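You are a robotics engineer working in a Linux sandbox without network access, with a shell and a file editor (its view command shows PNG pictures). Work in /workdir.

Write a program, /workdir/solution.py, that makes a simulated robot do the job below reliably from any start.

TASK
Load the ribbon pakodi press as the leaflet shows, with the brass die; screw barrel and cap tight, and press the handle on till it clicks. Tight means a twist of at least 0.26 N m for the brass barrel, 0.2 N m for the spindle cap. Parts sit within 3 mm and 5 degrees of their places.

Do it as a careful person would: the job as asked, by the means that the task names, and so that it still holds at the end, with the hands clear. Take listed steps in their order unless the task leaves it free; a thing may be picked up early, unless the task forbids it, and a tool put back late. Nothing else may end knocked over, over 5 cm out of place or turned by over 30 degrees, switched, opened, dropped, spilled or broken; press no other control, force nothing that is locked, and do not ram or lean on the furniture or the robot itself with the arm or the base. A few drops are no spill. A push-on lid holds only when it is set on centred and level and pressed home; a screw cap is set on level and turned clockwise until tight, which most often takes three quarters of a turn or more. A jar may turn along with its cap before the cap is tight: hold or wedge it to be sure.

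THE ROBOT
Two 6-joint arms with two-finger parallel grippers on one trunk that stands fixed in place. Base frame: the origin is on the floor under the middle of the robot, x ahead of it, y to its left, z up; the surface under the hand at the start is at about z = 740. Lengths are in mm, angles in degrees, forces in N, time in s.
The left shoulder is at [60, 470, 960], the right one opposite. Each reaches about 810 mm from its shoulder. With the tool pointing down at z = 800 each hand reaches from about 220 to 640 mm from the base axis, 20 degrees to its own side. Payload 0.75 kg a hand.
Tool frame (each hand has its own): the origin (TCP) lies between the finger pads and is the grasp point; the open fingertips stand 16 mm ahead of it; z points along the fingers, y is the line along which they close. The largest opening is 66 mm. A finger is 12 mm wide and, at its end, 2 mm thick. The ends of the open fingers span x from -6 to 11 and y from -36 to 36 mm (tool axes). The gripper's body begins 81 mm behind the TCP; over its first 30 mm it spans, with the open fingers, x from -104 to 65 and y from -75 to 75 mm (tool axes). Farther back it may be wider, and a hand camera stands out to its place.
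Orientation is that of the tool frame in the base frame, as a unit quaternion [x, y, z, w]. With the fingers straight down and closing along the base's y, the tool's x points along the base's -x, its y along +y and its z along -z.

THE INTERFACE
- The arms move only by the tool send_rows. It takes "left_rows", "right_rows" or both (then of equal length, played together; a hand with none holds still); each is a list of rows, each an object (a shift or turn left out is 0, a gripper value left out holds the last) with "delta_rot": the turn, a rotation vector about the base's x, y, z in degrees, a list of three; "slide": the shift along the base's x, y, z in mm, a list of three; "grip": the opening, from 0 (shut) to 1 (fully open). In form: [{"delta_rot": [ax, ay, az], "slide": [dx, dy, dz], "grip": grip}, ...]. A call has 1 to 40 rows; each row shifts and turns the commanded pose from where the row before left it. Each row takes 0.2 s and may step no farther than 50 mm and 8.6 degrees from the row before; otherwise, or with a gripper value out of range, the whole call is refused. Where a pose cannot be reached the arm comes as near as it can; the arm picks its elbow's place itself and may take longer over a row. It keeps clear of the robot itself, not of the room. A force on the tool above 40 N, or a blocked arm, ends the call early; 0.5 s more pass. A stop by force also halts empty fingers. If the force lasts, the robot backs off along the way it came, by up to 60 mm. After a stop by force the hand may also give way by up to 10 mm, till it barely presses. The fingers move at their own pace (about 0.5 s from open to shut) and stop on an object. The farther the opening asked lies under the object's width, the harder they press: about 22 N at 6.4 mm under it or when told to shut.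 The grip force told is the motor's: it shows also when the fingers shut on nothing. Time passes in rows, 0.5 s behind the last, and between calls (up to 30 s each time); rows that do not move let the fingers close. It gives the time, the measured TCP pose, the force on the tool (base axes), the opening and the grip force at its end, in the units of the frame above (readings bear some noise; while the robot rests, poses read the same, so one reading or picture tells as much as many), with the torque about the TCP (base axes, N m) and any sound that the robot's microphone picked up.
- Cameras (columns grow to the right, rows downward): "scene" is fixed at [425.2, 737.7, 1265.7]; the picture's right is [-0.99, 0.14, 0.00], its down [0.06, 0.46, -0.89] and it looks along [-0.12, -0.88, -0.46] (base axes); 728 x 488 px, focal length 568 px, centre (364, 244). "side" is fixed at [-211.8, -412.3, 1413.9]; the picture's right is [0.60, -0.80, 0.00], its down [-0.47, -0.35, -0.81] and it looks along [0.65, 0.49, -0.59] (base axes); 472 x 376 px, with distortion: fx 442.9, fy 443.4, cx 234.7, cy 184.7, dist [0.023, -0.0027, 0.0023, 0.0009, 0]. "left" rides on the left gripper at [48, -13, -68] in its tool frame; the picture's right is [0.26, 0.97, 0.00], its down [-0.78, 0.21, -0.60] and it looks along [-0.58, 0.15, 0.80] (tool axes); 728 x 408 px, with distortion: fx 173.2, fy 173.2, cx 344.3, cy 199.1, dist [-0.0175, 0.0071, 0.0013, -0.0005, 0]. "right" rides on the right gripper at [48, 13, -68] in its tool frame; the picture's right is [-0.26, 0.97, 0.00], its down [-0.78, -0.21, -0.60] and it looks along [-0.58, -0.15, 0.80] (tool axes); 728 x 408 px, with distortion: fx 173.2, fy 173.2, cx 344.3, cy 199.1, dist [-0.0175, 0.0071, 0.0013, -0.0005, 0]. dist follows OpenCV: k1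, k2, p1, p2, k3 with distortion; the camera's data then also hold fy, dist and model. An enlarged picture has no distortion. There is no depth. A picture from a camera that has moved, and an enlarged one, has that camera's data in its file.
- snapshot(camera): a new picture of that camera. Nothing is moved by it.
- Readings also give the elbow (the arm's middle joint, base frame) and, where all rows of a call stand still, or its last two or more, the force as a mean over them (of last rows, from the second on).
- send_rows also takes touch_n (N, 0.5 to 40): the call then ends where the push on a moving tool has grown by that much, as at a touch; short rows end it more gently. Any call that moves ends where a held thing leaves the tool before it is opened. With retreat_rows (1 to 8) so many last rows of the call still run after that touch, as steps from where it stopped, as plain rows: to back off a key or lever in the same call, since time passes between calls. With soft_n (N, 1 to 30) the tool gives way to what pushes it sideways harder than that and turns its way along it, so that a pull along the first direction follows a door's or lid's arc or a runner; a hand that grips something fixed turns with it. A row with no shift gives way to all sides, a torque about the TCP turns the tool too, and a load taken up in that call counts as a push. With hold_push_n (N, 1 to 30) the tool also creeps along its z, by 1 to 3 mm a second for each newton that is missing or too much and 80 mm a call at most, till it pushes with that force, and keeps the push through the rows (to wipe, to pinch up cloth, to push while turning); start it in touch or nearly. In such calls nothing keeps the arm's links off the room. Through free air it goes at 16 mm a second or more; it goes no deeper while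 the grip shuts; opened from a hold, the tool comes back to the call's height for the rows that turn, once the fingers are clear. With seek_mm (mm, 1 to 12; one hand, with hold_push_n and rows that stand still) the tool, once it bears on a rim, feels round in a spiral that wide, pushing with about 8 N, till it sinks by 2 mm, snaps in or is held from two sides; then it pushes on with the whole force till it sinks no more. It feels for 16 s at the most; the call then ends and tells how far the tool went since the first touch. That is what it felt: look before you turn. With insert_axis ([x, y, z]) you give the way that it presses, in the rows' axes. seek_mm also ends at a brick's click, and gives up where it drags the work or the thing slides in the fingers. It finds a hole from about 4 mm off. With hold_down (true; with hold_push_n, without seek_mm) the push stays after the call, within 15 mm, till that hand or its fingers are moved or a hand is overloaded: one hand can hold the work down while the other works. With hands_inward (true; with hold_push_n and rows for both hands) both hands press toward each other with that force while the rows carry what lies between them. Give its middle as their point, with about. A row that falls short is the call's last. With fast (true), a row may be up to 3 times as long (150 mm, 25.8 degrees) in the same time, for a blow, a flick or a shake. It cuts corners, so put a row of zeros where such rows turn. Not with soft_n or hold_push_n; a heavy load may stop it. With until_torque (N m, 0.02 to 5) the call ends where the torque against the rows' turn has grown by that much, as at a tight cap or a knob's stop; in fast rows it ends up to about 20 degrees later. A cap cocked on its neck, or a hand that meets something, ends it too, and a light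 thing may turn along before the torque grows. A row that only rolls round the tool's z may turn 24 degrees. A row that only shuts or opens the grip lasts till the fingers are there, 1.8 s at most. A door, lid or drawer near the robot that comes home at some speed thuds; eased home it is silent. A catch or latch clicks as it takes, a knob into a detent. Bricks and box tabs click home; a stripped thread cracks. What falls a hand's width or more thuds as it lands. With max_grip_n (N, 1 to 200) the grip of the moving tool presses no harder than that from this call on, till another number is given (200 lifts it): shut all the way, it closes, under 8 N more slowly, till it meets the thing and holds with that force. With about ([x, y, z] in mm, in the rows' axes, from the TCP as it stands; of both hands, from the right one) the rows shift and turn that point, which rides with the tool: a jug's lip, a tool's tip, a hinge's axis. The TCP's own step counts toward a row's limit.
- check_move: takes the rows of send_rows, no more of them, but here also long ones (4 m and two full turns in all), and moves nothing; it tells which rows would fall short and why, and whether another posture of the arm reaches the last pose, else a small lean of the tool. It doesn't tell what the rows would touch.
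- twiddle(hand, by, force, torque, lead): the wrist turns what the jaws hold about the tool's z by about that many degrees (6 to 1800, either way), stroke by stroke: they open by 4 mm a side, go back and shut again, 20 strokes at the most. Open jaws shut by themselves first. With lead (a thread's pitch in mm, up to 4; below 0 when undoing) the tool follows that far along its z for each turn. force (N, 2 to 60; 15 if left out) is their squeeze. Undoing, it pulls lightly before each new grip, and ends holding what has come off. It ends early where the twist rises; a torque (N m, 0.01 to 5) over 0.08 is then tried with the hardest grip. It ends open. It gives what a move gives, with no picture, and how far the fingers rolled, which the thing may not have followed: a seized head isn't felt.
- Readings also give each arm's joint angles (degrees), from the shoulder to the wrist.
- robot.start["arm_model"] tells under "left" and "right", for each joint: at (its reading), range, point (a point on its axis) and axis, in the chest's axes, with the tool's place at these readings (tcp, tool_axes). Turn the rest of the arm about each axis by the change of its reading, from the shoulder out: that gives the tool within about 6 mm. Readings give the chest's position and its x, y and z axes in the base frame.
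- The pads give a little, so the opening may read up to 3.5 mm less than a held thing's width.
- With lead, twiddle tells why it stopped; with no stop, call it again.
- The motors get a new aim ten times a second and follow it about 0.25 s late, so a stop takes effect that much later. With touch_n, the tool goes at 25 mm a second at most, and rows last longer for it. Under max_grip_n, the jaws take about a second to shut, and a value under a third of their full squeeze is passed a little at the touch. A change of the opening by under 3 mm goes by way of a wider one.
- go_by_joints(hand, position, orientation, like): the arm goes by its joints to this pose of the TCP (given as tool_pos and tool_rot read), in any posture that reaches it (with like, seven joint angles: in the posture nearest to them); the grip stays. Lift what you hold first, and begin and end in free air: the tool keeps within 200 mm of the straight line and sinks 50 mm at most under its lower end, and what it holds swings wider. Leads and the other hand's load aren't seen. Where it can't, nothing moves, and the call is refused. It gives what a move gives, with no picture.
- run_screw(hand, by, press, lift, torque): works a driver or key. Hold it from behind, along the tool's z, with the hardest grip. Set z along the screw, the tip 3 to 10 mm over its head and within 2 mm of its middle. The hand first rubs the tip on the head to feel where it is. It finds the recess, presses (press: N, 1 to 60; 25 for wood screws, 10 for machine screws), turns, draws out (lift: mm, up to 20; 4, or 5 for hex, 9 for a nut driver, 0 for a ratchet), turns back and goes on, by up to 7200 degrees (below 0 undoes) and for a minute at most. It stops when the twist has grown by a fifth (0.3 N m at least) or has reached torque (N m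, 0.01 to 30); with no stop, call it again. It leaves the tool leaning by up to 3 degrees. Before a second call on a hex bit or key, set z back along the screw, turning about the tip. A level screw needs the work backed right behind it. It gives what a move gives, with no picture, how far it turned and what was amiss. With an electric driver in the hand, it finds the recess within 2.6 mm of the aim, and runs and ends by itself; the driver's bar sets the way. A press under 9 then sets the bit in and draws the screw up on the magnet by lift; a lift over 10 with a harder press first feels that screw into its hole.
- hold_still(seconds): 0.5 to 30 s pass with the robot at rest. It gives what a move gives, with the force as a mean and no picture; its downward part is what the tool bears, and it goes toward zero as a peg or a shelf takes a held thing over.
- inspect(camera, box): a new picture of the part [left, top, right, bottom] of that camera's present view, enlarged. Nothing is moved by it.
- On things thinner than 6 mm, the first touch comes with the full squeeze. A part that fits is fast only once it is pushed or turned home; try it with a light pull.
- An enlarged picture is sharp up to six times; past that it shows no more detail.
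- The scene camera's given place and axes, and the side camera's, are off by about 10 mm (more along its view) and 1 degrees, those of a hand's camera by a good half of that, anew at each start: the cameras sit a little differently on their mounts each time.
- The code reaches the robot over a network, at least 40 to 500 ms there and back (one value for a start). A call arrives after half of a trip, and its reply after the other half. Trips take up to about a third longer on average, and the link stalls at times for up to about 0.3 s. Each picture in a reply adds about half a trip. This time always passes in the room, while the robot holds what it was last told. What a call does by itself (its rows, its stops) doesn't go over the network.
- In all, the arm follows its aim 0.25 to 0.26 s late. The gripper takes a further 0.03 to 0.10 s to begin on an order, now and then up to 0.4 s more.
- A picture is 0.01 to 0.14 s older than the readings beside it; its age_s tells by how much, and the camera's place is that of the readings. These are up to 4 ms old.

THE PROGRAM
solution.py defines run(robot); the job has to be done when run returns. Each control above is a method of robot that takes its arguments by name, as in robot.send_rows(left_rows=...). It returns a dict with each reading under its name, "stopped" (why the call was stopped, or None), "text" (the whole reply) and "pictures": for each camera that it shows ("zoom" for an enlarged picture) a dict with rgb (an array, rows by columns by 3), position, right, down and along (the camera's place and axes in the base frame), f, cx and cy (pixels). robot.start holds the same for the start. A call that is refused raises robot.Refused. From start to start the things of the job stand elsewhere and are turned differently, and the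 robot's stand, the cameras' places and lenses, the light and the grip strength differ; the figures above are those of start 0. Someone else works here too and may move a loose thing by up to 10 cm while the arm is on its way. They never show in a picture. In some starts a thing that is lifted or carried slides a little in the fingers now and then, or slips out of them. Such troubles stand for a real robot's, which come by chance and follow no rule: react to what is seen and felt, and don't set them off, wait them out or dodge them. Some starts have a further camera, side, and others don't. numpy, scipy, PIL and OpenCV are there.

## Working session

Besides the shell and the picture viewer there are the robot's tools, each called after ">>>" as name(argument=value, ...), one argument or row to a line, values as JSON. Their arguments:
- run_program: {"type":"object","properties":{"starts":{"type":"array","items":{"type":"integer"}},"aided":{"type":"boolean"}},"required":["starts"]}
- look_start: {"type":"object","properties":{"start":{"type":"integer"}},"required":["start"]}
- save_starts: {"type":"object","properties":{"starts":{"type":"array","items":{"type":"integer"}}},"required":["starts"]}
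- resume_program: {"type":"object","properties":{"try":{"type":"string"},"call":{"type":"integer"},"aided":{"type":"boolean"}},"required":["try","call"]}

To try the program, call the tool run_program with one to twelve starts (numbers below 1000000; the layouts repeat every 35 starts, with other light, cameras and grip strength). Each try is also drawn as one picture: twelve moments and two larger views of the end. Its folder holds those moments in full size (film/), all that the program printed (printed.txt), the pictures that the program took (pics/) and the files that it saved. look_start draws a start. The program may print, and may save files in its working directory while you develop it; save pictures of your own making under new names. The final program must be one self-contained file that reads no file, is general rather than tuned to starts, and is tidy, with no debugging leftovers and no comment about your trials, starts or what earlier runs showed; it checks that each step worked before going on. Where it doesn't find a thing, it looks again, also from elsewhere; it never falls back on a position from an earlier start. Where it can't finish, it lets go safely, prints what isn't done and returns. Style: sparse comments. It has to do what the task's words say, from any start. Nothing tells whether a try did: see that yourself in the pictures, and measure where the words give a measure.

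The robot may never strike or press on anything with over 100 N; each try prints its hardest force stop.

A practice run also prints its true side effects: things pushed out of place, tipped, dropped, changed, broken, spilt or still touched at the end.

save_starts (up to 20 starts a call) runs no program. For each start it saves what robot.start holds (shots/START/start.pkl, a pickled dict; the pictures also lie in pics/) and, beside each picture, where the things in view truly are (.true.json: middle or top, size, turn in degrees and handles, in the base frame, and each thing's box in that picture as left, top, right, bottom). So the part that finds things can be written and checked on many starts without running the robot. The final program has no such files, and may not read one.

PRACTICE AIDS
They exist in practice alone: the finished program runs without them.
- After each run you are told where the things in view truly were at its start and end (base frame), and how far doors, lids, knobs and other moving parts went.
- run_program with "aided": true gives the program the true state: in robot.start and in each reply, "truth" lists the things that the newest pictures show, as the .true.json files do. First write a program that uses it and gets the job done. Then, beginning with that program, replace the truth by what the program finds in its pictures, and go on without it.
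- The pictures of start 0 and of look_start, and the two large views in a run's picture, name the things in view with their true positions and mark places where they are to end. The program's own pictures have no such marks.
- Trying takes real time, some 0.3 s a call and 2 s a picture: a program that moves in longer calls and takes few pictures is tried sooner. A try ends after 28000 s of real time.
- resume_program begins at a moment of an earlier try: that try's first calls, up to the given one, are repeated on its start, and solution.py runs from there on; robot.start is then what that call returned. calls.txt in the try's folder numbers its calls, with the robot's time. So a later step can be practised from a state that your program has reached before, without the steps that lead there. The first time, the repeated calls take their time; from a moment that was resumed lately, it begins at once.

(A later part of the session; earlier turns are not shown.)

>>> run_program(
  starts=[181,186,187,192,194],
  aided=true,
)

```text
start 181: the program ran to its end; ended at 3027 s after 2525 calls; force stops 0; side effects: press cap was dropped, not set down; press piston was dropped, not set down; press barrel was dropped, not set down; press handle was dropped, not set down; press dough was dropped, not set down; picture: runs/028_start181/film.png
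truly, at the start (base frame, mm): press stand middle [492.0, -32.0, 791.0], turned 177.0 degrees; slotted die middle [387.0, 207.0, 768.0], turned -82.0 degrees; dough roll middle [298.0, 12.0, 773.0], turned 20.0 degrees; brass piston middle [525.0, -300.0, 753.0], turned -95.0 degrees; brass barrel middle [508.0, 109.0, 785.0], turned 93.0 degrees; spindle cap middle [515.0, -189.0, 792.0], turned 99.0 degrees; cross handle middle [352.0, -193.0, 753.0], turned -158.0 degrees; sev die middle [399.0, 121.0, 768.0], turned -82.0 degrees; die rest middle [393.0, 164.0, 753.0], turned -82.0 degrees; steel saucer middle [520.0, 260.0, 746.0], turned -90.0 degrees; leaflet middle [730.0, -36.0, 873.0], turned -90.0 degrees
truly, at the end (base frame, mm): press stand middle [493.0, -27.0, 791.0], turned 175.0 degrees; slotted die middle [495.0, -6.0, 830.0], turned -41.0 degrees; dough roll middle [497.0, -4.0, 865.0], turned 73.0 degrees; brass piston middle [495.0, -5.0, 911.0], turned -171.0 degrees; brass barrel middle [495.0, -5.0, 877.0], turned 174.0 degrees; spindle cap middle [495.0, -5.0, 962.0], turned 156.0 degrees; cross handle middle [495.0, -5.0, 1013.0], turned -146.0 degrees; steel saucer middle [520.0, 260.0, 746.0], turned -90.0 degrees; sev die middle [338.0, 177.0, 748.0], turned 101.0 degrees; die rest middle [392.0, 164.0, 753.0], turned -82.0 degrees
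Fitting the brass die: the left arm was stopped: TEST DROP row 7.
Fitting the barrel: the left arm was stopped: TEST DROP row 13.
Fitting the dough roll: the left arm was stopped: TEST DROP row 11.
Fitting the piston: the right arm was stopped: TEST DROP row 8.
Fitting the spindle cap: the right arm was stopped: TEST DROP row 4.
Fitting the spindle cap: the spindle cap does not go in.
Fitting the spindle cap: the right arm was stopped: stopped in row 7 (right hand): the held thing left the tool; the commanded pose is now the measured one.
Fitting the spindle cap: the spindle cap has turned in the fingers.
Fitting the handle: the right arm was stopped: TEST DROP row 19.
The press is loaded.

start 186: the program ran to its end; ended at 3405 s after 2543 calls; force stops 0; side effects: press saucer tipped; press saucer was pushed out of place; picture: runs/028_start186/film.png
truly, at the start (base frame, mm): press stand middle [428.0, -103.0, 791.0], turned -153.0 degrees; slotted die middle [339.0, 213.0, 768.0], turned -70.0 degrees; dough roll middle [622.0, 279.0, 773.0], turned 94.0 degrees; brass piston middle [344.0, -451.0, 753.0], turned -92.0 degrees; brass barrel middle [568.0, 82.0, 785.0], turned 32.0 degrees; spindle cap middle [309.0, -330.0, 792.0], turned 2.0 degrees; cross handle middle [474.0, -334.0, 753.0], turned 158.0 degrees; dal tin middle [620.0, 750.0, 763.0], turned -90.0 degrees; sev die middle [368.0, 132.0, 768.0], turned -70.0 degrees; empty tin middle [660.0, 610.0, 763.0], turned -90.0 degrees
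truly, at the end (base frame, mm): 
Fitting the brass die: the left arm was stopped: TEST DROP row 5.
Fitting the barrel: the left arm was stopped: TEST DROP row 4.
Fitting the barrel: the barrel is not where it was.
Fitting the dough roll: the left arm was stopped: TEST DROP row 4.
Fitting the dough roll: the dough roll does not go in.
Fitting the dough roll: the dough roll does not go in.
Fitting the dough roll: the dough roll does not go in.
Fitting the dough roll: the dough roll does not go in.
Fitting the dough roll: the dough roll does not go in.
Gave up: the dough roll could not be fitted.
Not fitted: dough roll, piston, spindle cap, handle.

start 187: the program ran to its end; ended at 473 s after 733 calls; force stops 0; side effects: none; picture: runs/028_start187/film.png
truly, at the start (base frame, mm): press stand middle [501.0, -43.0, 791.0], turned -17.0 degrees; slotted die middle [367.0, 217.0, 768.0], turned -104.0 degrees; dough roll middle [493.0, 106.0, 773.0], turned 69.0 degrees; brass piston middle [632.0, -224.0, 753.0], turned 64.0 degrees; brass barrel middle [635.0, 402.0, 785.0], turned -79.0 degrees; spindle cap middle [488.0, -234.0, 792.0], turned -107.0 degrees; cross handle middle [372.0, -275.0, 753.0], turned 127.0 degrees; sev die middle [346.0, 134.0, 768.0], turned -104.0 degrees; die rest middle [356.0, 175.0, 753.0], turned -104.0 degrees; steel saucer middle [520.0, 310.0, 746.0], turned -90.0 degrees
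truly, at the end (base frame, mm): press stand middle [501.0, -43.0, 791.0], turned -17.0 degrees; slotted die middle [438.0, 154.0, 742.0], turned -79.0 degrees; dough roll middle [493.0, 106.0, 773.0], turned 69.0 degrees; brass piston middle [632.0, -224.0, 753.0], turned 64.0 degrees; brass barrel middle [635.0, 402.0, 785.0], turned -79.0 degrees; spindle cap middle [488.0, -234.0, 792.0], turned -107.0 degrees; cross handle middle [372.0, -275.0, 753.0], turned 127.0 degrees; steel saucer middle [520.0, 310.0, 746.0], turned -90.0 degrees; die rest middle [356.0, 175.0, 753.0], turned -104.0 degrees; sev die middle [346.0, 134.0, 768.0], turned -104.0 degrees
Fitting the brass die: the left arm was stopped: TEST DROP row 11.
Fitting the brass die: the brass die cannot be brought into a fit hold.
Fitting the brass die: the brass die cannot be brought into a fit hold.
Fitting the brass die: the brass die cannot be brought into a fit hold.
Fitting the brass die: the brass die cannot be brought into a fit hold.
Fitting the brass die: the brass die cannot be brought into a fit hold.
Gave up: the brass die could not be fitted.
Not fitted: brass die, barrel, dough roll, piston, spindle cap, handle.

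start 192: the program ran to its end; ended at 3112 s after 3005 calls; force stops 0; side effects: press dough was dropped, not set down; press handle was dropped, not set down; press barrel was dropped, not set down; press cap was dropped, not set down; press die was dropped, not set down; picture: runs/028_start192/film.png
truly, at the start (base frame, mm): press stand middle [351.0, -32.0, 791.0], turned 47.0 degrees; slotted die middle [356.0, 286.0, 768.0], turned -87.0 degrees; dough roll middle [636.0, 316.0, 773.0], turned -3.0 degrees; brass piston middle [515.0, -55.0, 753.0], turned 24.0 degrees; brass barrel middle [537.0, 33.0, 785.0], turned -22.0 degrees; spindle cap middle [448.0, -275.0, 792.0], turned 157.0 degrees; cross handle middle [374.0, -237.0, 753.0], turned -95.0 degrees; sev die middle [360.0, 200.0, 768.0], turned -87.0 degrees; die rest middle [358.0, 243.0, 753.0], turned -87.0 degrees; steel saucer middle [520.0, 310.0, 746.0], turned -90.0 degrees
truly, at the end (base frame, mm): press stand middle [356.0, -19.0, 791.0], turned 50.0 degrees; slotted die middle [373.0, -34.0, 830.0], turned 165.0 degrees; dough roll middle [374.0, -35.0, 865.0], turned 169.0 degrees; brass piston middle [373.0, -33.0, 911.0], turned -52.0 degrees; brass barrel middle [373.0, -33.0, 877.0], turned 133.0 degrees; spindle cap middle [373.0, -33.0, 962.0], turned 162.0 degrees; cross handle middle [373.0, -33.0, 1013.0], turned -161.0 degrees; steel saucer middle [517.0, 314.0, 746.0], turned -89.0 degrees; sev die middle [355.0, 229.0, 761.0], turned -89.0 degrees; die rest middle [358.0, 243.0, 753.0], turned -87.0 degrees
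Fitting the brass die: the left arm was stopped: TEST DROP row 9.
Fitting the barrel: the left arm was stopped: TEST DROP row 6.
Fitting the barrel: the barrel does not go in.
Fitting the dough roll: the left arm was stopped: TEST DROP row 11.
Fitting the dough roll: the dough roll does not go in.
Fitting the piston: the right arm was stopped: TEST DROP row 1.
Fitting the piston: the fingers missed the piston.
Fitting the piston: the fingers missed the piston.
Fitting the piston: the piston is not seen in the hand.
Fitting the spindle cap: the right arm was stopped: TEST DROP row 6.
Fitting the handle: the right arm was stopped: TEST DROP row 20.
Fitting the handle: the right arm was stopped: stopped in row 13 (right hand): the held thing left the tool; the commanded pose is now the measured one.
Fitting the handle: the handle has turned in the fingers.
The press is loaded.

start 194: the program ran to its end; ended at 2201 s after 1865 calls; force stops 0; side effects: press die was dropped, not set down; press dough was dropped, not set down; press cap was dropped, not set down; press barrel was dropped, not set down; press piston was dropped, not set down; press handle was dropped, not set down; picture: runs/028_start194/film.png
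truly, at the start (base frame, mm): press stand middle [373.0, 29.0, 791.0], turned 82.0 degrees; slotted die middle [283.0, 390.0, 768.0], turned -105.0 degrees; dough roll middle [435.0, 529.0, 773.0], turned 138.0 degrees; brass piston middle [274.0, -224.0, 753.0], turned 87.0 degrees; brass barrel middle [219.0, 197.0, 785.0], turned -171.0 degrees; spindle cap middle [225.0, 74.0, 792.0], turned -132.0 degrees; cross handle middle [259.0, -130.0, 753.0], turned 166.0 degrees; sev die middle [260.0, 307.0, 768.0], turned -105.0 degrees; die rest middle [272.0, 348.0, 753.0], turned -105.0 degrees; steel saucer middle [420.0, 410.0, 746.0], turned -90.0 degrees; leaflet middle [615.0, 21.0, 873.0], turned -99.0 degrees
truly, at the end (base frame, mm): press stand middle [373.0, 31.0, 791.0], turned 82.0 degrees; slotted die middle [395.0, 28.0, 830.0], turned -40.0 degrees; dough roll middle [395.0, 28.0, 865.0], turned 60.0 degrees; brass piston middle [395.0, 27.0, 911.0], turned 26.0 degrees; brass barrel middle [395.0, 28.0, 877.0], turned 139.0 degrees; spindle cap middle [395.0, 28.0, 962.0], turned -16.0 degrees; cross handle middle [395.0, 28.0, 1013.0], turned 43.0 degrees; steel saucer middle [432.0, 430.0, 746.0], turned -87.0 degrees; sev die middle [252.0, 308.0, 768.0], turned -104.0 degrees; die rest middle [272.0, 348.0, 753.0], turned -105.0 degrees
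Fitting the brass die: the left arm was stopped: TEST DROP row 14.
Fitting the barrel: the left arm was stopped: TEST DROP row 9.
Fitting the dough roll: the left arm was stopped: TEST DROP row 15.
Fitting the dough roll: the dough roll is not where it was.
Fitting the piston: the right arm was stopped: TEST DROP row 5.
Fitting the spindle cap: the left arm was stopped: TEST DROP row 24.
Fitting the handle: the right arm was stopped: TEST DROP row 9.
Fitting the handle: the handle has turned in the fingers.
The press is loaded.
```

```bash
cd /workdir; ls; ls src dev; wc -l src/*.py; grep -n "TROUBLE\|^##" runs/028_start186/log.txt | head -120
```

```text
__pycache__
dev
mont.py
old
pics
runs
shots
solution.py
src
start0
tr.py
dev:
__pycache__
ba.py
ed.py
err.py
even.py
exp.py
fing.py
fing2.py
fric.py
ins.py
lag.py
lag2.py
lay.py
lg.sh
lib0.py
load.py
mock.py
pic.py
plan_test.py
plot.py
rows.py
seen.py
shapefit.py
shoulder.py
sol_dev.py
sol_drop.py
sol_mech.py
sol_res.py
srch.py
surv.py
tap.py
track.py

src:
10_base.py
20_shape.py
25_parts.py
30_view.py
40_fit.py
50_kin.py
60_arm.py
65_find.py
70_plan.py
80_bench.py
85_job.py
90_run.py
   91 src/10_base.py
   96 src/20_shape.py
   88 src/25_parts.py
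   90 src/30_view.py
   71 src/40_fit.py
   55 src/50_kin.py
  179 src/60_arm.py
  113 src/65_find.py
  144 src/70_plan.py
  212 src/80_bench.py
  379 src/85_job.py
   15 src/90_run.py
 1533 total
98:120 ## TROUBLE in insert the left arm was stopped: TEST DROP row 5
199:236 ## TROUBLE in insert the left arm was stopped: TEST DROP row 4
351:431 ## TROUBLE in pick the barrel is not where it was
667:738 ## TROUBLE in insert the left arm was stopped: TEST DROP row 4
932:1033 ## TROUBLE in insert the dough roll does not go in
1298:1429 ## TROUBLE in insert the dough roll does not go in
1665:1816 ## TROUBLE in insert the dough roll does not go in
2035:2214 ## TROUBLE in insert the dough roll does not go in
2318:2518 ## TROUBLE in insert the dough roll does not go in
2319:2518 ## TROUBLE in fit_part the dough roll could not be fitted
```

```bash
cd /workdir; cat src/*.py
```

```text
"""Loads the ribbon pakodi press: die, barrel, dough, piston, spindle cap, handle.

The parts are found by fitting their known shapes to the hand cameras' pictures, and every
grasp and insertion is steered by such fits. Lengths are in mm, angles in degrees.
"""
from contextlib import suppress
from dataclasses import dataclass

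import cv2
import numpy as np
from scipy.ndimage import distance_transform_edt, grey_closing
from scipy.optimize import least_squares
from scipy.spatial import ConvexHull
from scipy.spatial.transform import Rotation

X, Y, Z = np.eye(3)
HANDS = ("left", "right")
OPENING = 66.0
TABLE = 740.0
LEVEL = 7.0  # a part that is seen to tilt less than this stands upright


class Trouble(Exception):
    """A step did not work out."""


# ---------------------------------------------------------------- geometry

def norm(v):
    return np.linalg.norm(v, axis=-1)


def unit(v):
    v = np.asarray(v, float)
    return v / np.maximum(norm(v), 1e-9)[..., None]


def rot(vector):
    return Rotation.from_rotvec(vector, degrees=True).as_matrix()


def rotvec(matrix):
    return Rotation.from_matrix(matrix[..., :3, :3]).as_rotvec(degrees=True)


def pose(position=(0, 0, 0), rotation=np.eye(3)):
    frame = np.tile(np.eye(4), (*np.shape(position)[:-1], 1, 1))
    frame[..., :3, :3], frame[..., :3, 3] = rotation, position
    return frame


def inv(frame):
    return np.linalg.inv(frame)


def apply(frame, points):
    return points @ frame[:3, :3].T + frame[:3, 3]


def shifted(frame, shift):
    return pose(shift) @ frame


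def turned(frame, vector, about):
    rotation = rot(vector)
    return pose(about - rotation @ about, rotation) @ frame


def swing(a, b):
    """The shortest turn that takes direction a to direction b."""
    cross = np.cross(a, b)
    return unit(cross) * np.degrees(np.arctan2(norm(cross), np.dot(a, b)))


def tilt_of(frame):
    return np.degrees(np.arctan2(norm(frame[:2, 2]), frame[2, 2]))


def righted(frame, height, limit=20):
    """The frame set upright about its point at that height, unless it is tilted past the limit."""
    return turned(frame, swing(frame[:3, 2], Z) * (tilt_of(frame) < limit), apply(frame, height * Z))


def heading(v):
    return np.degrees(np.arctan2(v[1], v[0]))


def wrap(angle, period=360.0):
    return (angle + period / 2) % period - period / 2


# ---------------------------------------------------------------- shapes

class Lathed:
    """A solid of turned pieces, each (origin, axis, profile of (radius, height) points)."""

    def __init__(self, *pieces, spacing=2.5):
        self.given, self.pieces = pieces, []
        points, tangents = [], []
        for origin, axis, profile, *smooth in pieces:
            frame = pose(origin, rot(swing(Z, unit(axis))))
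            profile = np.array(profile, float)
            self.pieces.append((frame, profile))
            for r, z in () if smooth else np.unique(profile[profile[:, 0] > 0], axis=0):
                a = np.linspace(0, 2 * np.pi, 4 * int(1.6 * r / spacing + 3), endpoint=False)
                points.append(apply(frame, np.c_[r * np.cos(a), r * np.sin(a), z + 0 * a]))
                tangents.append(np.c_[-np.sin(a), np.cos(a), 0 * a] @ frame[:3, :3].T)
        self.spacing = spacing
        self.points, self.tangents = np.vstack(points), np.vstack(tangents)
        self.middle = self.points[:, 2].mean() * Z

    def edges(self, eye):
        """Points and directions of the creases and outlines that show from eye."""
        points, tangents = [self.points], [self.tangents]
        for frame, profile in self.pieces:
            e = (eye - frame[:3, 3]) @ frame[:3, :3]
            for (r0, z0), (r1, z1) in zip(profile, profile[1:]):
                count = int(abs(z1 - z0) / self.spacing * 1.5)
                if count < 1:
                    continue
                cosine = (r0 + (r1 - r0) * (e[2] - z0) / (z1 - z0)) / max(norm(e[:2]), 1e-6)
                for side in (-1, 1) if abs(cosine) < 1 else ():
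                    a = np.arctan2(e[1], e[0]) + side * np.arccos(cosine)
                    ends = apply(frame, np.array([[r * np.cos(a), r * np.sin(a), z] for r, z in ((r0, z0), (r1, z1))]))
                    points.append(ends[0] + np.outer((np.arange(count) + 0.5) / count, ends[1] - ends[0]))
                    tangents.append(np.tile(unit(ends[1] - ends[0]), (count, 1)))
        points, tangents = np.vstack(points), np.vstack(tangents)
        shown = ~self.hides(eye, points)
        return points[shown], tangents[shown]

    def hides(self, eye, points):
        """Which of the points lie behind this solid, seen from eye."""
        hidden = np.zeros(len(points), bool)
        last = 1 - 0.3 / norm(points - eye)[:, None]
        for frame, profile in self.pieces:
            e = (eye - frame[:3, 3]) @ frame[:3, :3]
            d = (points - eye) @ frame[:3, :3]
            (r0, z0), (dr, dz) = profile[:-1].T, np.diff(profile, axis=0).T
            dz = np.where(dz == 0, 1e-3, dz)
            r_eye, r_rate = r0 + dr / dz * (e[2] - z0), dr / dz * d[:, 2:]
            a = (d[:, :2] ** 2).sum(1)[:, None] - r_rate ** 2
            b = (d[:, :2] @ e[:2])[:, None] - r_eye * r_rate
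            square = b * b - a * (e[:2] @ e[:2] - r_eye ** 2)
            root = np.sqrt(np.abs(square))
            for t in ((-b - root) / (a + 1e-12), (-b + root) / (a + 1e-12)):
                along = (e[2] + t * d[:, 2:] - z0) / dz
                hidden |= ((square > 0) & (t > 0) & (t < last) & (along >= 0) & (along <= 1)).any(1)
        return hidden


class Hull:
    """A convex solid."""

    def __init__(self, corners):
        self.planes = ConvexHull(corners).equations

    def hides(self, eye, points):
        rate = (points - eye) @ self.planes[:, :3].T
        t = -(self.planes @ np.r_[eye, 1]) / (rate + 1e-12)
        return np.where(rate < 0, t, 0).max(1, initial=0) < np.where(rate > 0, t, 1).min(1, initial=1)


class Fingers:
    """The two fingers at an opening, in the tool frame: the edges that the hand's camera sees."""

    middle = np.zeros(3)

    def __init__(self, width):
        lines, self.hulls, self.width = [], [], width
        for side in (1, -1):
            inner = np.array([8.5, side * width / 2, 16])
            outer, far = inner + 2 * side * Y, inner - 9.9 * X
            up_outer, up_inner, up_far = np.array([[0.199, 0.438, -1], [0.196, 0.099, -1], [-0.36, 0.099, -1]]) * (1, side, 1)
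            lines += [(outer, outer + 40 * up_outer, 36), (outer, inner, 3), (inner, far, 14),
                      (far, far + 50 * up_far, 40), (inner + 24 * up_inner, inner + 50 * up_inner, 16)]
            corners = [outer, inner, far, outer + 70 * up_outer, inner + 70 * up_inner, far + 70 * up_far]
            self.hulls.append(Hull([c + 0.6 * d for c in corners for d in (X, -X, Y, -Y, Z)]))
        self.points = np.vstack([a + np.outer((np.arange(n) + 0.5) / n, b - a) for a, b, n in lines])
        self.tangents = np.vstack([np.tile(unit(b - a), (n, 1)) for a, b, n in lines])

    def edges(self, eye):
        return self.points, self.tangents

    def hides(self, eye, points):
        return np.any([hull.hides(eye, points) for hull in self.hulls], 0)


# ---------------------------------------------------------------- the press

@dataclass
class Tumble:
    """How a part may lie on the table, and where it is gripped to be moved there or stood up."""
    tilts: tuple          # turns about its y at which it rests; negative ones look like one of the others
    tip: float            # from how far off it falls into such a rest
    width: float
    centres: tuple
    axis: tuple = (0, 0, 1)


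@dataclass(eq=False)
class Part:
    """A part's frame has its origin in the middle of its underside."""
    name: str
    shape: Lathed
    bulk: list            # upright cylinders (x, y, radius, top) that hold it
    tumble: Tumble = None
    waist: float = 0      # height at which it is gripped to be fitted
    width: float = 0      # its width there
    pad: float = 0        # how far ahead of the TCP the fingers meet it
    mouth: float = 0      # height over the stand's feet of the rim or tip that it goes onto
    seat: float = 0       # height over the stand's feet of its underside when it is home
    dip: float = 0        # how far below the mouth it is let go
    twist: float = 0      # N m that count as tight
    reach: float = 700    # how far out a shoulder is strong enough to lift it

    @property
    def height(self):
        return self.shape.points[:, 2].max()


def upright(*profile):
    return (0, 0, 0), Z, profile


def tube(a, b, radius):
    return a, b - a, [(0, 0), (radius, 0), (radius, norm(b - a)), (0, norm(b - a))], "smooth"


LEGS = [rot(Z * angle) @ X for angle in (0, 120, 240)]
STAND = Part(
    "stand",
    Lathed(upright((18.4, 80), (35.9, 80), (35.9, 102), (27.35, 102), (25.35, 100), (25.35, 88), (18.4, 88), (18.4, 80)),
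           *(tube(37 * leg + 84 * Z, 64 * leg + 74.1 * Z, 7.25) for leg in LEGS),
           *(tube(71.7 * leg + 66 * Z, 88 * leg + 12 * Z, 7.25) for leg in LEGS),
           *((88 * leg, Z, [(0, 0), (13.9, 0), (14.7, 1.15), (9.2, 15.25), (0, 15.25)]) for leg in LEGS), spacing=3),
    [(0, 0, 36, 102)] + [(*(out * leg[:2]), radius, top) for leg in LEGS
                         for out, radius, top in ((46, 10, 90), (64, 12, 82), (76, 12, 60), (88, 15, 25))])
DIE = Part(
    "brass die",
    Lathed(upright((0, 0), (24, 0), (24.5, 0.5), (24.5, 3.3), (23.95, 4), (0, 4)), spacing=2),
    [(0, 0, 25, 4), (0, 0, 55, -12)], Tumble((0,), 15, 49, ((0, 0, 2),)),
    waist=2, width=49, pad=11.5, mouth=102, seat=88, dip=-6.5)
BARREL = Part(
    "barrel",
    Lathed(upright((22.15, 0), (24, 0), (25, 1), (25, 10.7), (25, 67.6), (28, 67.6), (28, 72.8), (25, 72.8),
                   (25, 89.6), (23.9, 90), (22.15, 90), (22.15, 0))),
    [(0, 0, 28, 90)], Tumble((0, 88, 180), 12, 50, ((0, 0, 47),)),
    waist=70.2, width=56, pad=9.5, mouth=102, seat=92, dip=4, twist=0.26, reach=587)
DOUGH = Part(
    "dough roll",
    Lathed(upright((0, 0), (14.8, 0), (18.8, 4), (18.8, 62), (14.8, 66), (0, 66))),
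    [(0, 0, 19, 66)], Tumble((0, 90, -180), 10, 37.6, ((0, 0, 33),)),
    waist=56, width=37.6, pad=10, mouth=182, seat=92, dip=42)
PISTON = Part(
    "piston",
    Lathed(upright((0, 0), (20.5, 0), (21.5, 1), (21.5, 7), (20.5, 8), (7, 8), (7, 25), (6, 26), (0, 26)), spacing=2),
    [(0, 0, 22, 26)], Tumble((0, 129, 180), 40, 43, ((0, 0, 4),)),
    waist=19.5, width=14, pad=10, mouth=182, seat=158, dip=15)
CAP = Part(
    "spindle cap",
    Lathed(upright((0, 0), (29.45, 0), (29.45, 20.3), (27.05, 24.8), (10.73, 24.8), (10.73, 36.8), (4.91, 36.8),
                   (4.91, 91.7), (3.86, 91.7), (3.86, 103.8), (2.66, 105), (0, 105))),
    [(0, 0, 30, 25), (0, 0, 11, 105)], Tumble((0, 107), 25, 58.9, ((0, 0, 13),)),
    waist=12, width=58.9, pad=10, mouth=182, seat=170, dip=6, twist=0.2, reach=610)
HANDLE = Part(
    "handle",
    Lathed(upright((0, 0), (12, 0), (12, 24), (10, 26), (0, 26)),
           ((0, 0, 19), Y, [(0, -54), (4.9, -54), (6.82, -50.5), (6.82, -24), (5, -20), (4, -20),
                            (4, 20), (5, 20), (6.82, 24), (6.82, 50.5), (4.9, 54), (0, 54)]), spacing=2),
    [(0, y, 12, 26) for y in (-44, -22, 0, 22, 44)],
    Tumble((0, 90, 180, -90), 22, 13.6, ((0, -31, 19), (0, 31, 19)), Y),
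    waist=13, width=24, pad=10, mouth=275, seat=260, dip=11)
ORDER = (DIE, BARREL, DOUGH, PISTON, CAP, HANDLE)


# ---------------------------------------------------------------- pictures

class View:
    """A picture, with its camera's frame (x right, y down, z ahead)."""

    BORDER = 64

    def __init__(self, picture, frame):
        self.rgb, self.frame = np.asarray(picture["rgb"]), frame
        self.eye = frame[:3, 3]
        self.f = np.array([picture["f"], picture.get("fy", picture["f"])])
        self.centre = np.array([picture["cx"], picture["cy"]]) - 0.5
        self.dist = picture.get("dist")
        self.size = np.array(self.rgb.shape[1::-1])
        self.levels, self.maps = {}, {}

    def project(self, points):
        c = (points - self.eye) @ self.frame[:3, :3]
        xy = c[..., :2] / np.maximum(c[..., 2:], 1.0)
        if self.dist is not None:
            k1, k2, p1, p2, k3 = self.dist
            x, y = np.moveaxis(np.clip(xy, -4, 4), -1, 0)
            r2 = x * x + y * y
            gain = 1 + r2 * (k1 + r2 * (k2 + r2 * k3))
            xy = np.stack([x * gain + 2 * p1 * x * y + p2 * (r2 + 2 * x * x),
                           y * gain + 2 * p2 * x * y + p1 * (r2 + 2 * y * y)], -1)
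        return xy * self.f + self.centre

    def inside(self, pixels, margin=3):
        return ((pixels > margin) & (pixels < self.size - 1 - margin)).all(-1)

    def level(self, step):
        """The smoothed picture at 1/step of its size, its slopes, and the grain of these."""
        if step not in self.levels:
            image = self.rgb.astype(np.float32)
            if step > 1:
                image = cv2.resize(image, None, fx=1 / step, fy=1 / step, interpolation=cv2.INTER_AREA)
            image = cv2.GaussianBlur(image, (0, 0), 0.8)
            gx, gy = (cv2.Sobel(image, -1, i, 1 - i, scale=1 / 8) for i in (1, 0))
            self.levels[step] = image, gx, gy, np.median(norm(gx[::4, ::4]))
        return self.levels[step]

    def edge_maps(self, step):
        """For eight directions, how clearly an edge runs that way near each pixel."""
        if step not in self.maps:
            image, gx, gy, grain = self.level(step)
            xx, yy, xy = (gx * gx).sum(-1), (gy * gy).sum(-1), (gx * gy).sum(-1)
            clear = np.maximum(np.sqrt(xx + yy) - 2 * grain, 0) / (2 + grain + 0.05 * image.mean(-1))
            angle = np.arctan2(2 * xy, xx - yy)
            maps = [clear / (1 + clear) * np.maximum(np.cos(angle - k * np.pi / 4), 0) ** 4 for k in range(8)]
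            self.maps[step] = np.array([np.pad(cv2.blur(cv2.dilate(m, None), (3, 3)), self.BORDER, constant_values=0.15)
                                        for m in maps])
        return self.maps[step]

    def colours(self, points):
        """The logarithms of red, green and blue at the points."""
        u, v = np.moveaxis(np.clip(self.project(points), 0, self.size - 1).round().astype(int), -1, 0)
        return np.log(4 + self.level(1)[0][v, u])

    def crossings(self, pixels, normals, reach, step=1, keep=6):
        """Offsets and weights of the picture's edges along each normal."""
        image, gx, gy, grain = self.level(step)
        s = np.arange(-reach - 1, reach + 2)
        at = ((pixels[:, None] + 0.5) / step - 0.5 + s[:, None] * normals[:, None]).astype(np.float32)
        light, gx, gy = (cv2.remap(m, at, None, cv2.INTER_LINEAR, borderMode=cv2.BORDER_REPLICATE)
                         for m in (image, gx, gy))
        nx, ny = normals.T.astype(np.float32)[:, :, None, None]
        across, along = norm(gx * nx + gy * ny), norm(gy * nx - gx * ny)[:, 1:-1]
        before, peak, after = across[:, :-2], across[:, 1:-1], across[:, 2:]
< truncated lines 345-1212 >
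...* (floor < TABLE + 18)) * way_out(tool))

        self.park(self.other(arm))
        arm.open(hold.width + WIDE)
        arm.travel(over(50), self.ceiling() + 10)
        self.locate(7)
        arm.settle(over(24), within=1.5)
        self.locate(2)
        if part in self.fallen or abs(hold.tool[2, 1]) > 0.1:
            arm.open(hold.width + NARROW)
        arm.settle(over(0), 8)
        self.locate(1.5)
        if norm((over(0) - arm.tool)[:3, 3]) > 1.2:
            arm.settle(over(0), 8)
        arm.shut(5 if part is DOUGH else 200)
        if not self.gripping():
            raise Trouble(f"the fingers missed the {part.name}")
        self.held = shifted(inv(arm.tool) @ self.places[part], (inv(over(0)) @ arm.tool)[1, 3] * Y)

    def pick(self, hold):
        self.grab(hold)
        hold.arm.settle(shifted(hold.arm.goal, 50 * Z), 10, 8)
        self.feel()

    def release(self, rise):
        arm, self.held = self.hold.arm, None
        arm.relax()
        arm.open(max(self.hold.width, arm.width) + NARROW)
        clear = shifted(arm.tool, rise * way_out(arm.tool))
        arm.move(arm.lifted(clear, clear[2, 3]), 15)

    def set_down(self, tool, axis):
        """Sets the held part on the table with its axis that way, and with the hand about at that frame."""
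        part, arm, obstacles = self.part, self.hold.arm, self.obstacles(self.part)

        def over(frame, rise):
            return shifted(frame, (TABLE + rise - apply(frame @ self.held, part.shape.points)[:, 2].min()) * Z)

        def corrected():
            frame = tool @ self.held
            turn, shares = swing(frame[:3, 2], axis), np.linspace(0, 1, 9)
            tools = np.array([over(turned(tool, share * turn, apply(frame, part.shape.middle)), 0) for share in shares])
            return tools[np.argmin(strain(arm, tools, arm.width + NARROW, 50, obstacles) - shares * norm(turn) / 10)]

        arm.travel(over(corrected(), 50), self.ceiling(part) + 60)
        with suppress(Trouble):
            for rise in (50, 40):
                self.feel()
                arm.settle(over(corrected(), rise), 15, 4)
        tool = corrected()
        for rise in (38, 28, 18, 9, 2, -4):
            if not arm.move(over(tool, rise), 4, free=False) or (arm.tool - arm.goal)[2, 3] > 7:
                break
        self.places[part] = arm.tool @ self.held
        self.fallen.add(part)
        self.release(50)

    def put_away(self):
        """Sets the held part down on the handiest free spot, as nearly upright as it can."""
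        part, arm = self.part, self.hold.arm
        options = []
        for spot, room in self.free_spots(part):
            tools = pose(np.tile(spot + part.waist * Z, (len(YAWS), 1)), rot(np.outer(YAWS, Z)) @ self.hold.tool[:3, :3])
            cost = strain(arm, tools, OPENING, 50, self.obstacles(part)) + burden(arm, part, tools)
            options += zip(cost + np.exp((55 - room) / 10) + abs(spot[1]) / 3000, tools)
        if not options:
            raise Trouble("no free spot is seen on the table")
        self.set_down(min(options, key=lambda option: option[0])[1], Z)

    def fetch(self):
        """Picks the part up so that it can be fitted, if need be after moving it or standing it up."""
        part = self.part
        for moves in range(7):
            hold = self.direct_way(part) if part in self.places and not moves else None
            if not hold or hold.cost > 0.9 and part not in self.fallen:
                self.find_parts()
                if part not in self.places:
                    raise Trouble(f"the {part.name} was not found")
                hold = self.direct_way(part)
            first, place = self.way_round(part) if hold.cost > 0.9 else (hold, None)
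            if hold.cost <= first.cost + 0.3 * moves < np.inf:
                return self.pick(hold)
            if first.cost == np.inf:
                break
            tool = place @ inv(self.places[part]) @ first.tool
            self.pick(first)
            self.set_down(tool, place[:3, 2])
        raise Trouble(f"the {part.name} cannot be brought into a fit hold")

    # Fitting

    def align(self, gap, spread, within):
        """Brings the held part upright and over the press's axis, gap mm above where it enters."""
        part, arm = self.part, self.hold.arm
        for _ in range(5):
            held = self.feel()
            if tilt_of(self.hold.tool @ self.held) > 15:
                raise Trouble(f"the {part.name} has turned in the fingers")
            stand, score = arm.see(self.press_shape(), self.places[STAND], spread, 0.5, [(part.shape, held)],
                                   above=part.mouth - (110 if part is HANDLE else 30))
            if score < 0.25 or abs(stand[2, 3] - TABLE) > 8:
                raise Trouble("the press is not where it was")
            self.places[STAND] = righted(stand, part.mouth)
            way = (self.on_press(part.mouth + gap) - held)[:3, 3]
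            goal = shifted(turned(arm.tool, swing(held[:3, 2], Z) * (tilt_of(held) > 0.7), held[:3, 3]), way)
            if norm(way * (1, 1, 0.4)) < within and tilt_of(held) < 1 + within:
                break
            arm.settle(goal, 10, within)
            spread = 2
        return goal

    def lower(self, goal):
        """Lowers the aligned part from 4 mm over the mouth, feeling round for the way in if it lands on the rim."""
        part, arm = self.part, self.hold.arm
        low = shifted(goal, -(7 + min(part.dip, 6)) * Z)
        arm.move(low, 3, free=False)
        if (goal - arm.tool)[2, 3] < 6.5:
            spiral = [shifted(low, min(0.3 * step, 2) * rot(45 * step * Z) @ X) for step in range(1, 15)]
            arm.follow(spiral + [low], free=False)
            low[:2, 3] = arm.tool[:2, 3]
        low[2, 3] = goal[2, 3] - 4 - part.dip - (3 if part in (DOUGH, PISTON) else 9)
        if part.dip < 12 or (goal - arm.tool)[2, 3] > 6.5:
            arm.move(low, 3, free=False)

    def insert(self):
        """Takes the held part to the press and lowers it as far as it goes while held."""
        part, arm, lean = self.part, self.hold.arm, self.hold.lean
        axes = leaning(self.way_to_fit(arm, part, lean).azimuth, lean)
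        hang = axes @ self.held[:3, 3]
        arm.travel(pose(self.on_press(part.mouth + 22)[:3, 3] - hang, axes), self.ceiling(part) - hang[2])
        self.align(16, 6, 4)
        arm.heard = ""
        if part.dip < 0:
            self.align(-part.dip, 2, 0.8)
            return
        for _ in range(4):
            self.lower(self.align(4, 2, 0.8))
            held = arm.tool @ self.held if part is PISTON else self.feel()
            depth = (self.on_press(part.mouth) - held)[2, 3]
            if depth > 0.65 * part.dip and tilt_of(held) < 3.5:
                return
            arm.relax()
            arm.move(shifted(arm.tool, (depth + 9) * Z), 3, free=False)
        raise Trouble(f"the {part.name} does not go in")

    def see_on_press(self, height, spread=3, tilt=3):
        """Looks for the part on the press, at about that height; gives its frame and the match."""
        part = self.part
        screens = [(self.press_shape() if part in (DOUGH, PISTON) else STAND.shape, self.places[STAND])]
        guess = pose(self.on_press(height)[:3, 3], righted(self.places[part], 0)[:3, :3] if part is HANDLE else np.eye(3))
        return self.hold.arm.see(part.shape, guess, spread, tilt, screens, part.height - 10 if part is DOUGH else -1)

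    def overlook(self):
        """Takes an empty hand to where it sees into the press, and finds the press from there."""
        part, last = self.part, self.hold.arm
        above = self.on_press(max(part.mouth + 60, part.seat + part.height + 45))[:3, 3]
        holds = []
        for arm in self.arms:
            for lean in (15, 30, 40, 50):
                tools = pose(np.tile(above, (len(AZIMUTHS), 1)), leaning(AZIMUTHS, lean))
                cost = np.exp(-arm.ease(tools) / 9) + abs(wrap(AZIMUTHS - azimuth_of(arm.tool))) / 300
                holds.append(Hold(arm, tools[cost.argmin()], part.width, cost.min() + abs(lean - 30) / 15 + (arm is not last)))
        self.hold = min(holds, key=lambda hold: hold.cost)
        arm = self.hold.arm
        self.park(self.other(arm))
        arm.travel(arm.lifted(self.hold.tool, above[2]), above[2] - 15)

    def check_seat(self):
        part = self.part
        self.overlook()
        frame, score = self.see_on_press(part.seat)
        if score < 0.25 or norm((frame - self.on_press(part.seat))[:3, 3]) > 5 or tilt_of(frame) > 5:
            raise Trouble(f"the {part.name} is not seen in its seat")

    def drop_in(self):
        if self.held is not None:
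            self.release(30)
        self.check_seat()

    def follow_press(self, foot):
        """Looks at the part on its thread and at the stand under it; gives its height above its seat."""
        part, arm = self.part, self.hold.arm
        self.places[STAND][:2, 3] = foot[:2]
        frame, score = self.see_on_press(foot[2] - self.places[STAND][2, 3], 3, 1)
        if score < 0.25 or tilt_of(frame) > 4:
            raise Trouble(f"the {part.name} is not seen on its thread")
        self.places[part], self.places[STAND][:2, 3] = frame, frame[:2, 3]
        stand, score = arm.see(self.press_shape(), self.places[STAND], 2, (0.5, 0.5, 6), [(part.shape, frame)])
        if score > 0.25:
            self.places[STAND] = righted(stand, part.mouth)
        return (frame - self.on_press(part.seat))[2, 3]

    def stroke(self, foot, sweep, step, push, limit):
        """Turns the held part clockwise, pushing it so far, till the twist passes the limit; gives the twists."""
        arm = self.hold.arm
        start, twists = arm.tool, []
        ends = np.linspace(0, sweep, int(np.ceil(sweep / step)) + 1)
        for a, b in zip(ends, ends[1:]):
            frames = [shifted(turned(start, -angle * Z, foot), push) for angle in np.linspace(a, b, int((b - a) / 6) + 2)]
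            went = arm.follow(frames[1:] if a else frames, free=False, rest=0)
            twists.append(arm.reply[arm.hand + "_moment"][2])
            if twists[-1] > limit or not went:
                break
        return twists

    def screw(self):
        """Turns the part stroke by stroke till, at its seat, it has twice withstood the twist asked."""
        part, arm, lean = self.part, self.hold.arm, self.hold.lean
        rise, home = 24 if part is CAP else 0, (arm.tool @ self.held)[:3, 3]
        least, most = free_arc(arm, strain_by_azimuth(arm, part, home, lean, rise, self.around_press(part), False))
        idle, tight = [0.1] * 3, 0
        for _ in range(40):
            foot, self.held = (arm.tool @ self.held)[:3, 3], None
            arm.relax()
            arm.open(OPENING)
            first = (least + most) / 2 + 10 if tight else most
            azimuth = first + wrap(azimuth_of(arm.tool) - first)
            arm.follow([grasp(part, foot + rise * Z, a, lean) for a in np.r_[azimuth, np.linspace(azimuth, first, 13)]])
            proud = self.follow_press(foot)
            if tight >= 2:
                break
            foot = righted(self.places[part], part.waist)[:3, 3]
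            arm.settle(grasp(part, foot, first, lean), 12, 1.5)
            arm.shut(200)
            self.held = inv(arm.tool) @ pose(foot)
            push = np.r_[np.clip(0.3 * (home - foot)[:2], -3, 3), -4]
            needed = np.median(idle) + part.twist
            if tight:
                twists = self.stroke(foot, 20, 4, push, needed + 0.2)
            else:
                twists = self.stroke(foot, most - least, 10 if proud < 1.5 else 45, push, needed + 0.1)
            if max(twists) > needed and proud < 2:
                tight += 1 if max(twists) > needed + 0.1 else 0.5
            elif not tight:
                idle += twists
        self.release(50)
        if tight < 2 or proud > 2:
            raise Trouble(f"the {part.name} does not get tight")

    def press_on(self):
        arm = self.hold.arm
        for _ in range(4):
            if "snap" in arm.heard or "click" in arm.heard:
                break
            arm.move(shifted(arm.goal, -5 * Z), 3, free=False)
        else:
            raise Trouble("the handle did not click")
        self.places[HANDLE] = arm.tool @ self.held
        self.drop_in()

    # Getting over troubles

    def find_on_press(self):
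        """Whether the part is seen on the press, in its place or not."""
        part = self.part
        self.overlook()
        frame, score = best_fit([self.see_on_press(height, 7, 10) for height in (part.seat, part.mouth - 3)])
        if score < 0.33:
            return False
        self.places[part], way = frame, (frame - self.on_press(part.mouth))[:3, 3]
        self.entered = tilt_of(frame) < 4 and norm(way[:2]) < 5 and -way[2] > 0.65 * abs(part.dip)
        return True

    def empty_hand(self):
        """Lets go of the part where that is safe, and gets the hand clear."""
        if self.held is not None and not self.entered and self.hold.arm.width > 5:
            self.hold.arm.relax()
            self.put_away()
        elif self.hold:
            self.release(50)

    def recover(self):
        """Frees the hand and finds out anew where the press and the parts are."""
        self.empty_hand()
        self.fallen.add(self.part)
        entered, self.entered = self.entered, False
        if entered and self.find_on_press():
            return
        self.park()
        self.find_press()
        self.find_parts()
        if self.part not in self.places and self.hold:
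            self.find_on_press()

    def fit_part(self, part):
        self.part, self.entered = part, False
        for attempt in range(ATTEMPTS):
            try:
                if attempt:
                    self.recover()
                if not self.entered:
                    self.fetch()
                    self.insert()
                    self.entered = True
                elif part.twist or part is HANDLE:
                    self.grab(self.direct_way(part))
                self.screw() if part.twist else self.press_on() if part is HANDLE else self.drop_in()
            except Trouble as trouble:
                print(f"Fitting the {part.name}: {trouble}.")
            else:
                del self.places[part]
                self.fitted.append(part)
                self.hold = None
                return
        raise Trouble(f"the {part.name} could not be fitted")


def run(robot):
    job = Job(robot)

    def load():
        job.prepare()
        for part in ORDER:
            job.fit_part(part)

    for step in (load, job.empty_hand, job.park):
        try:
            step()
        except (Trouble, robot.Refused) as trouble:
            print(f"Gave up: {trouble}.")
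    missing = [part.name for part in ORDER if part not in job.fitted]
    print(f"Not fitted: {', '.join(missing)}." if missing else "The press is loaded.")
```

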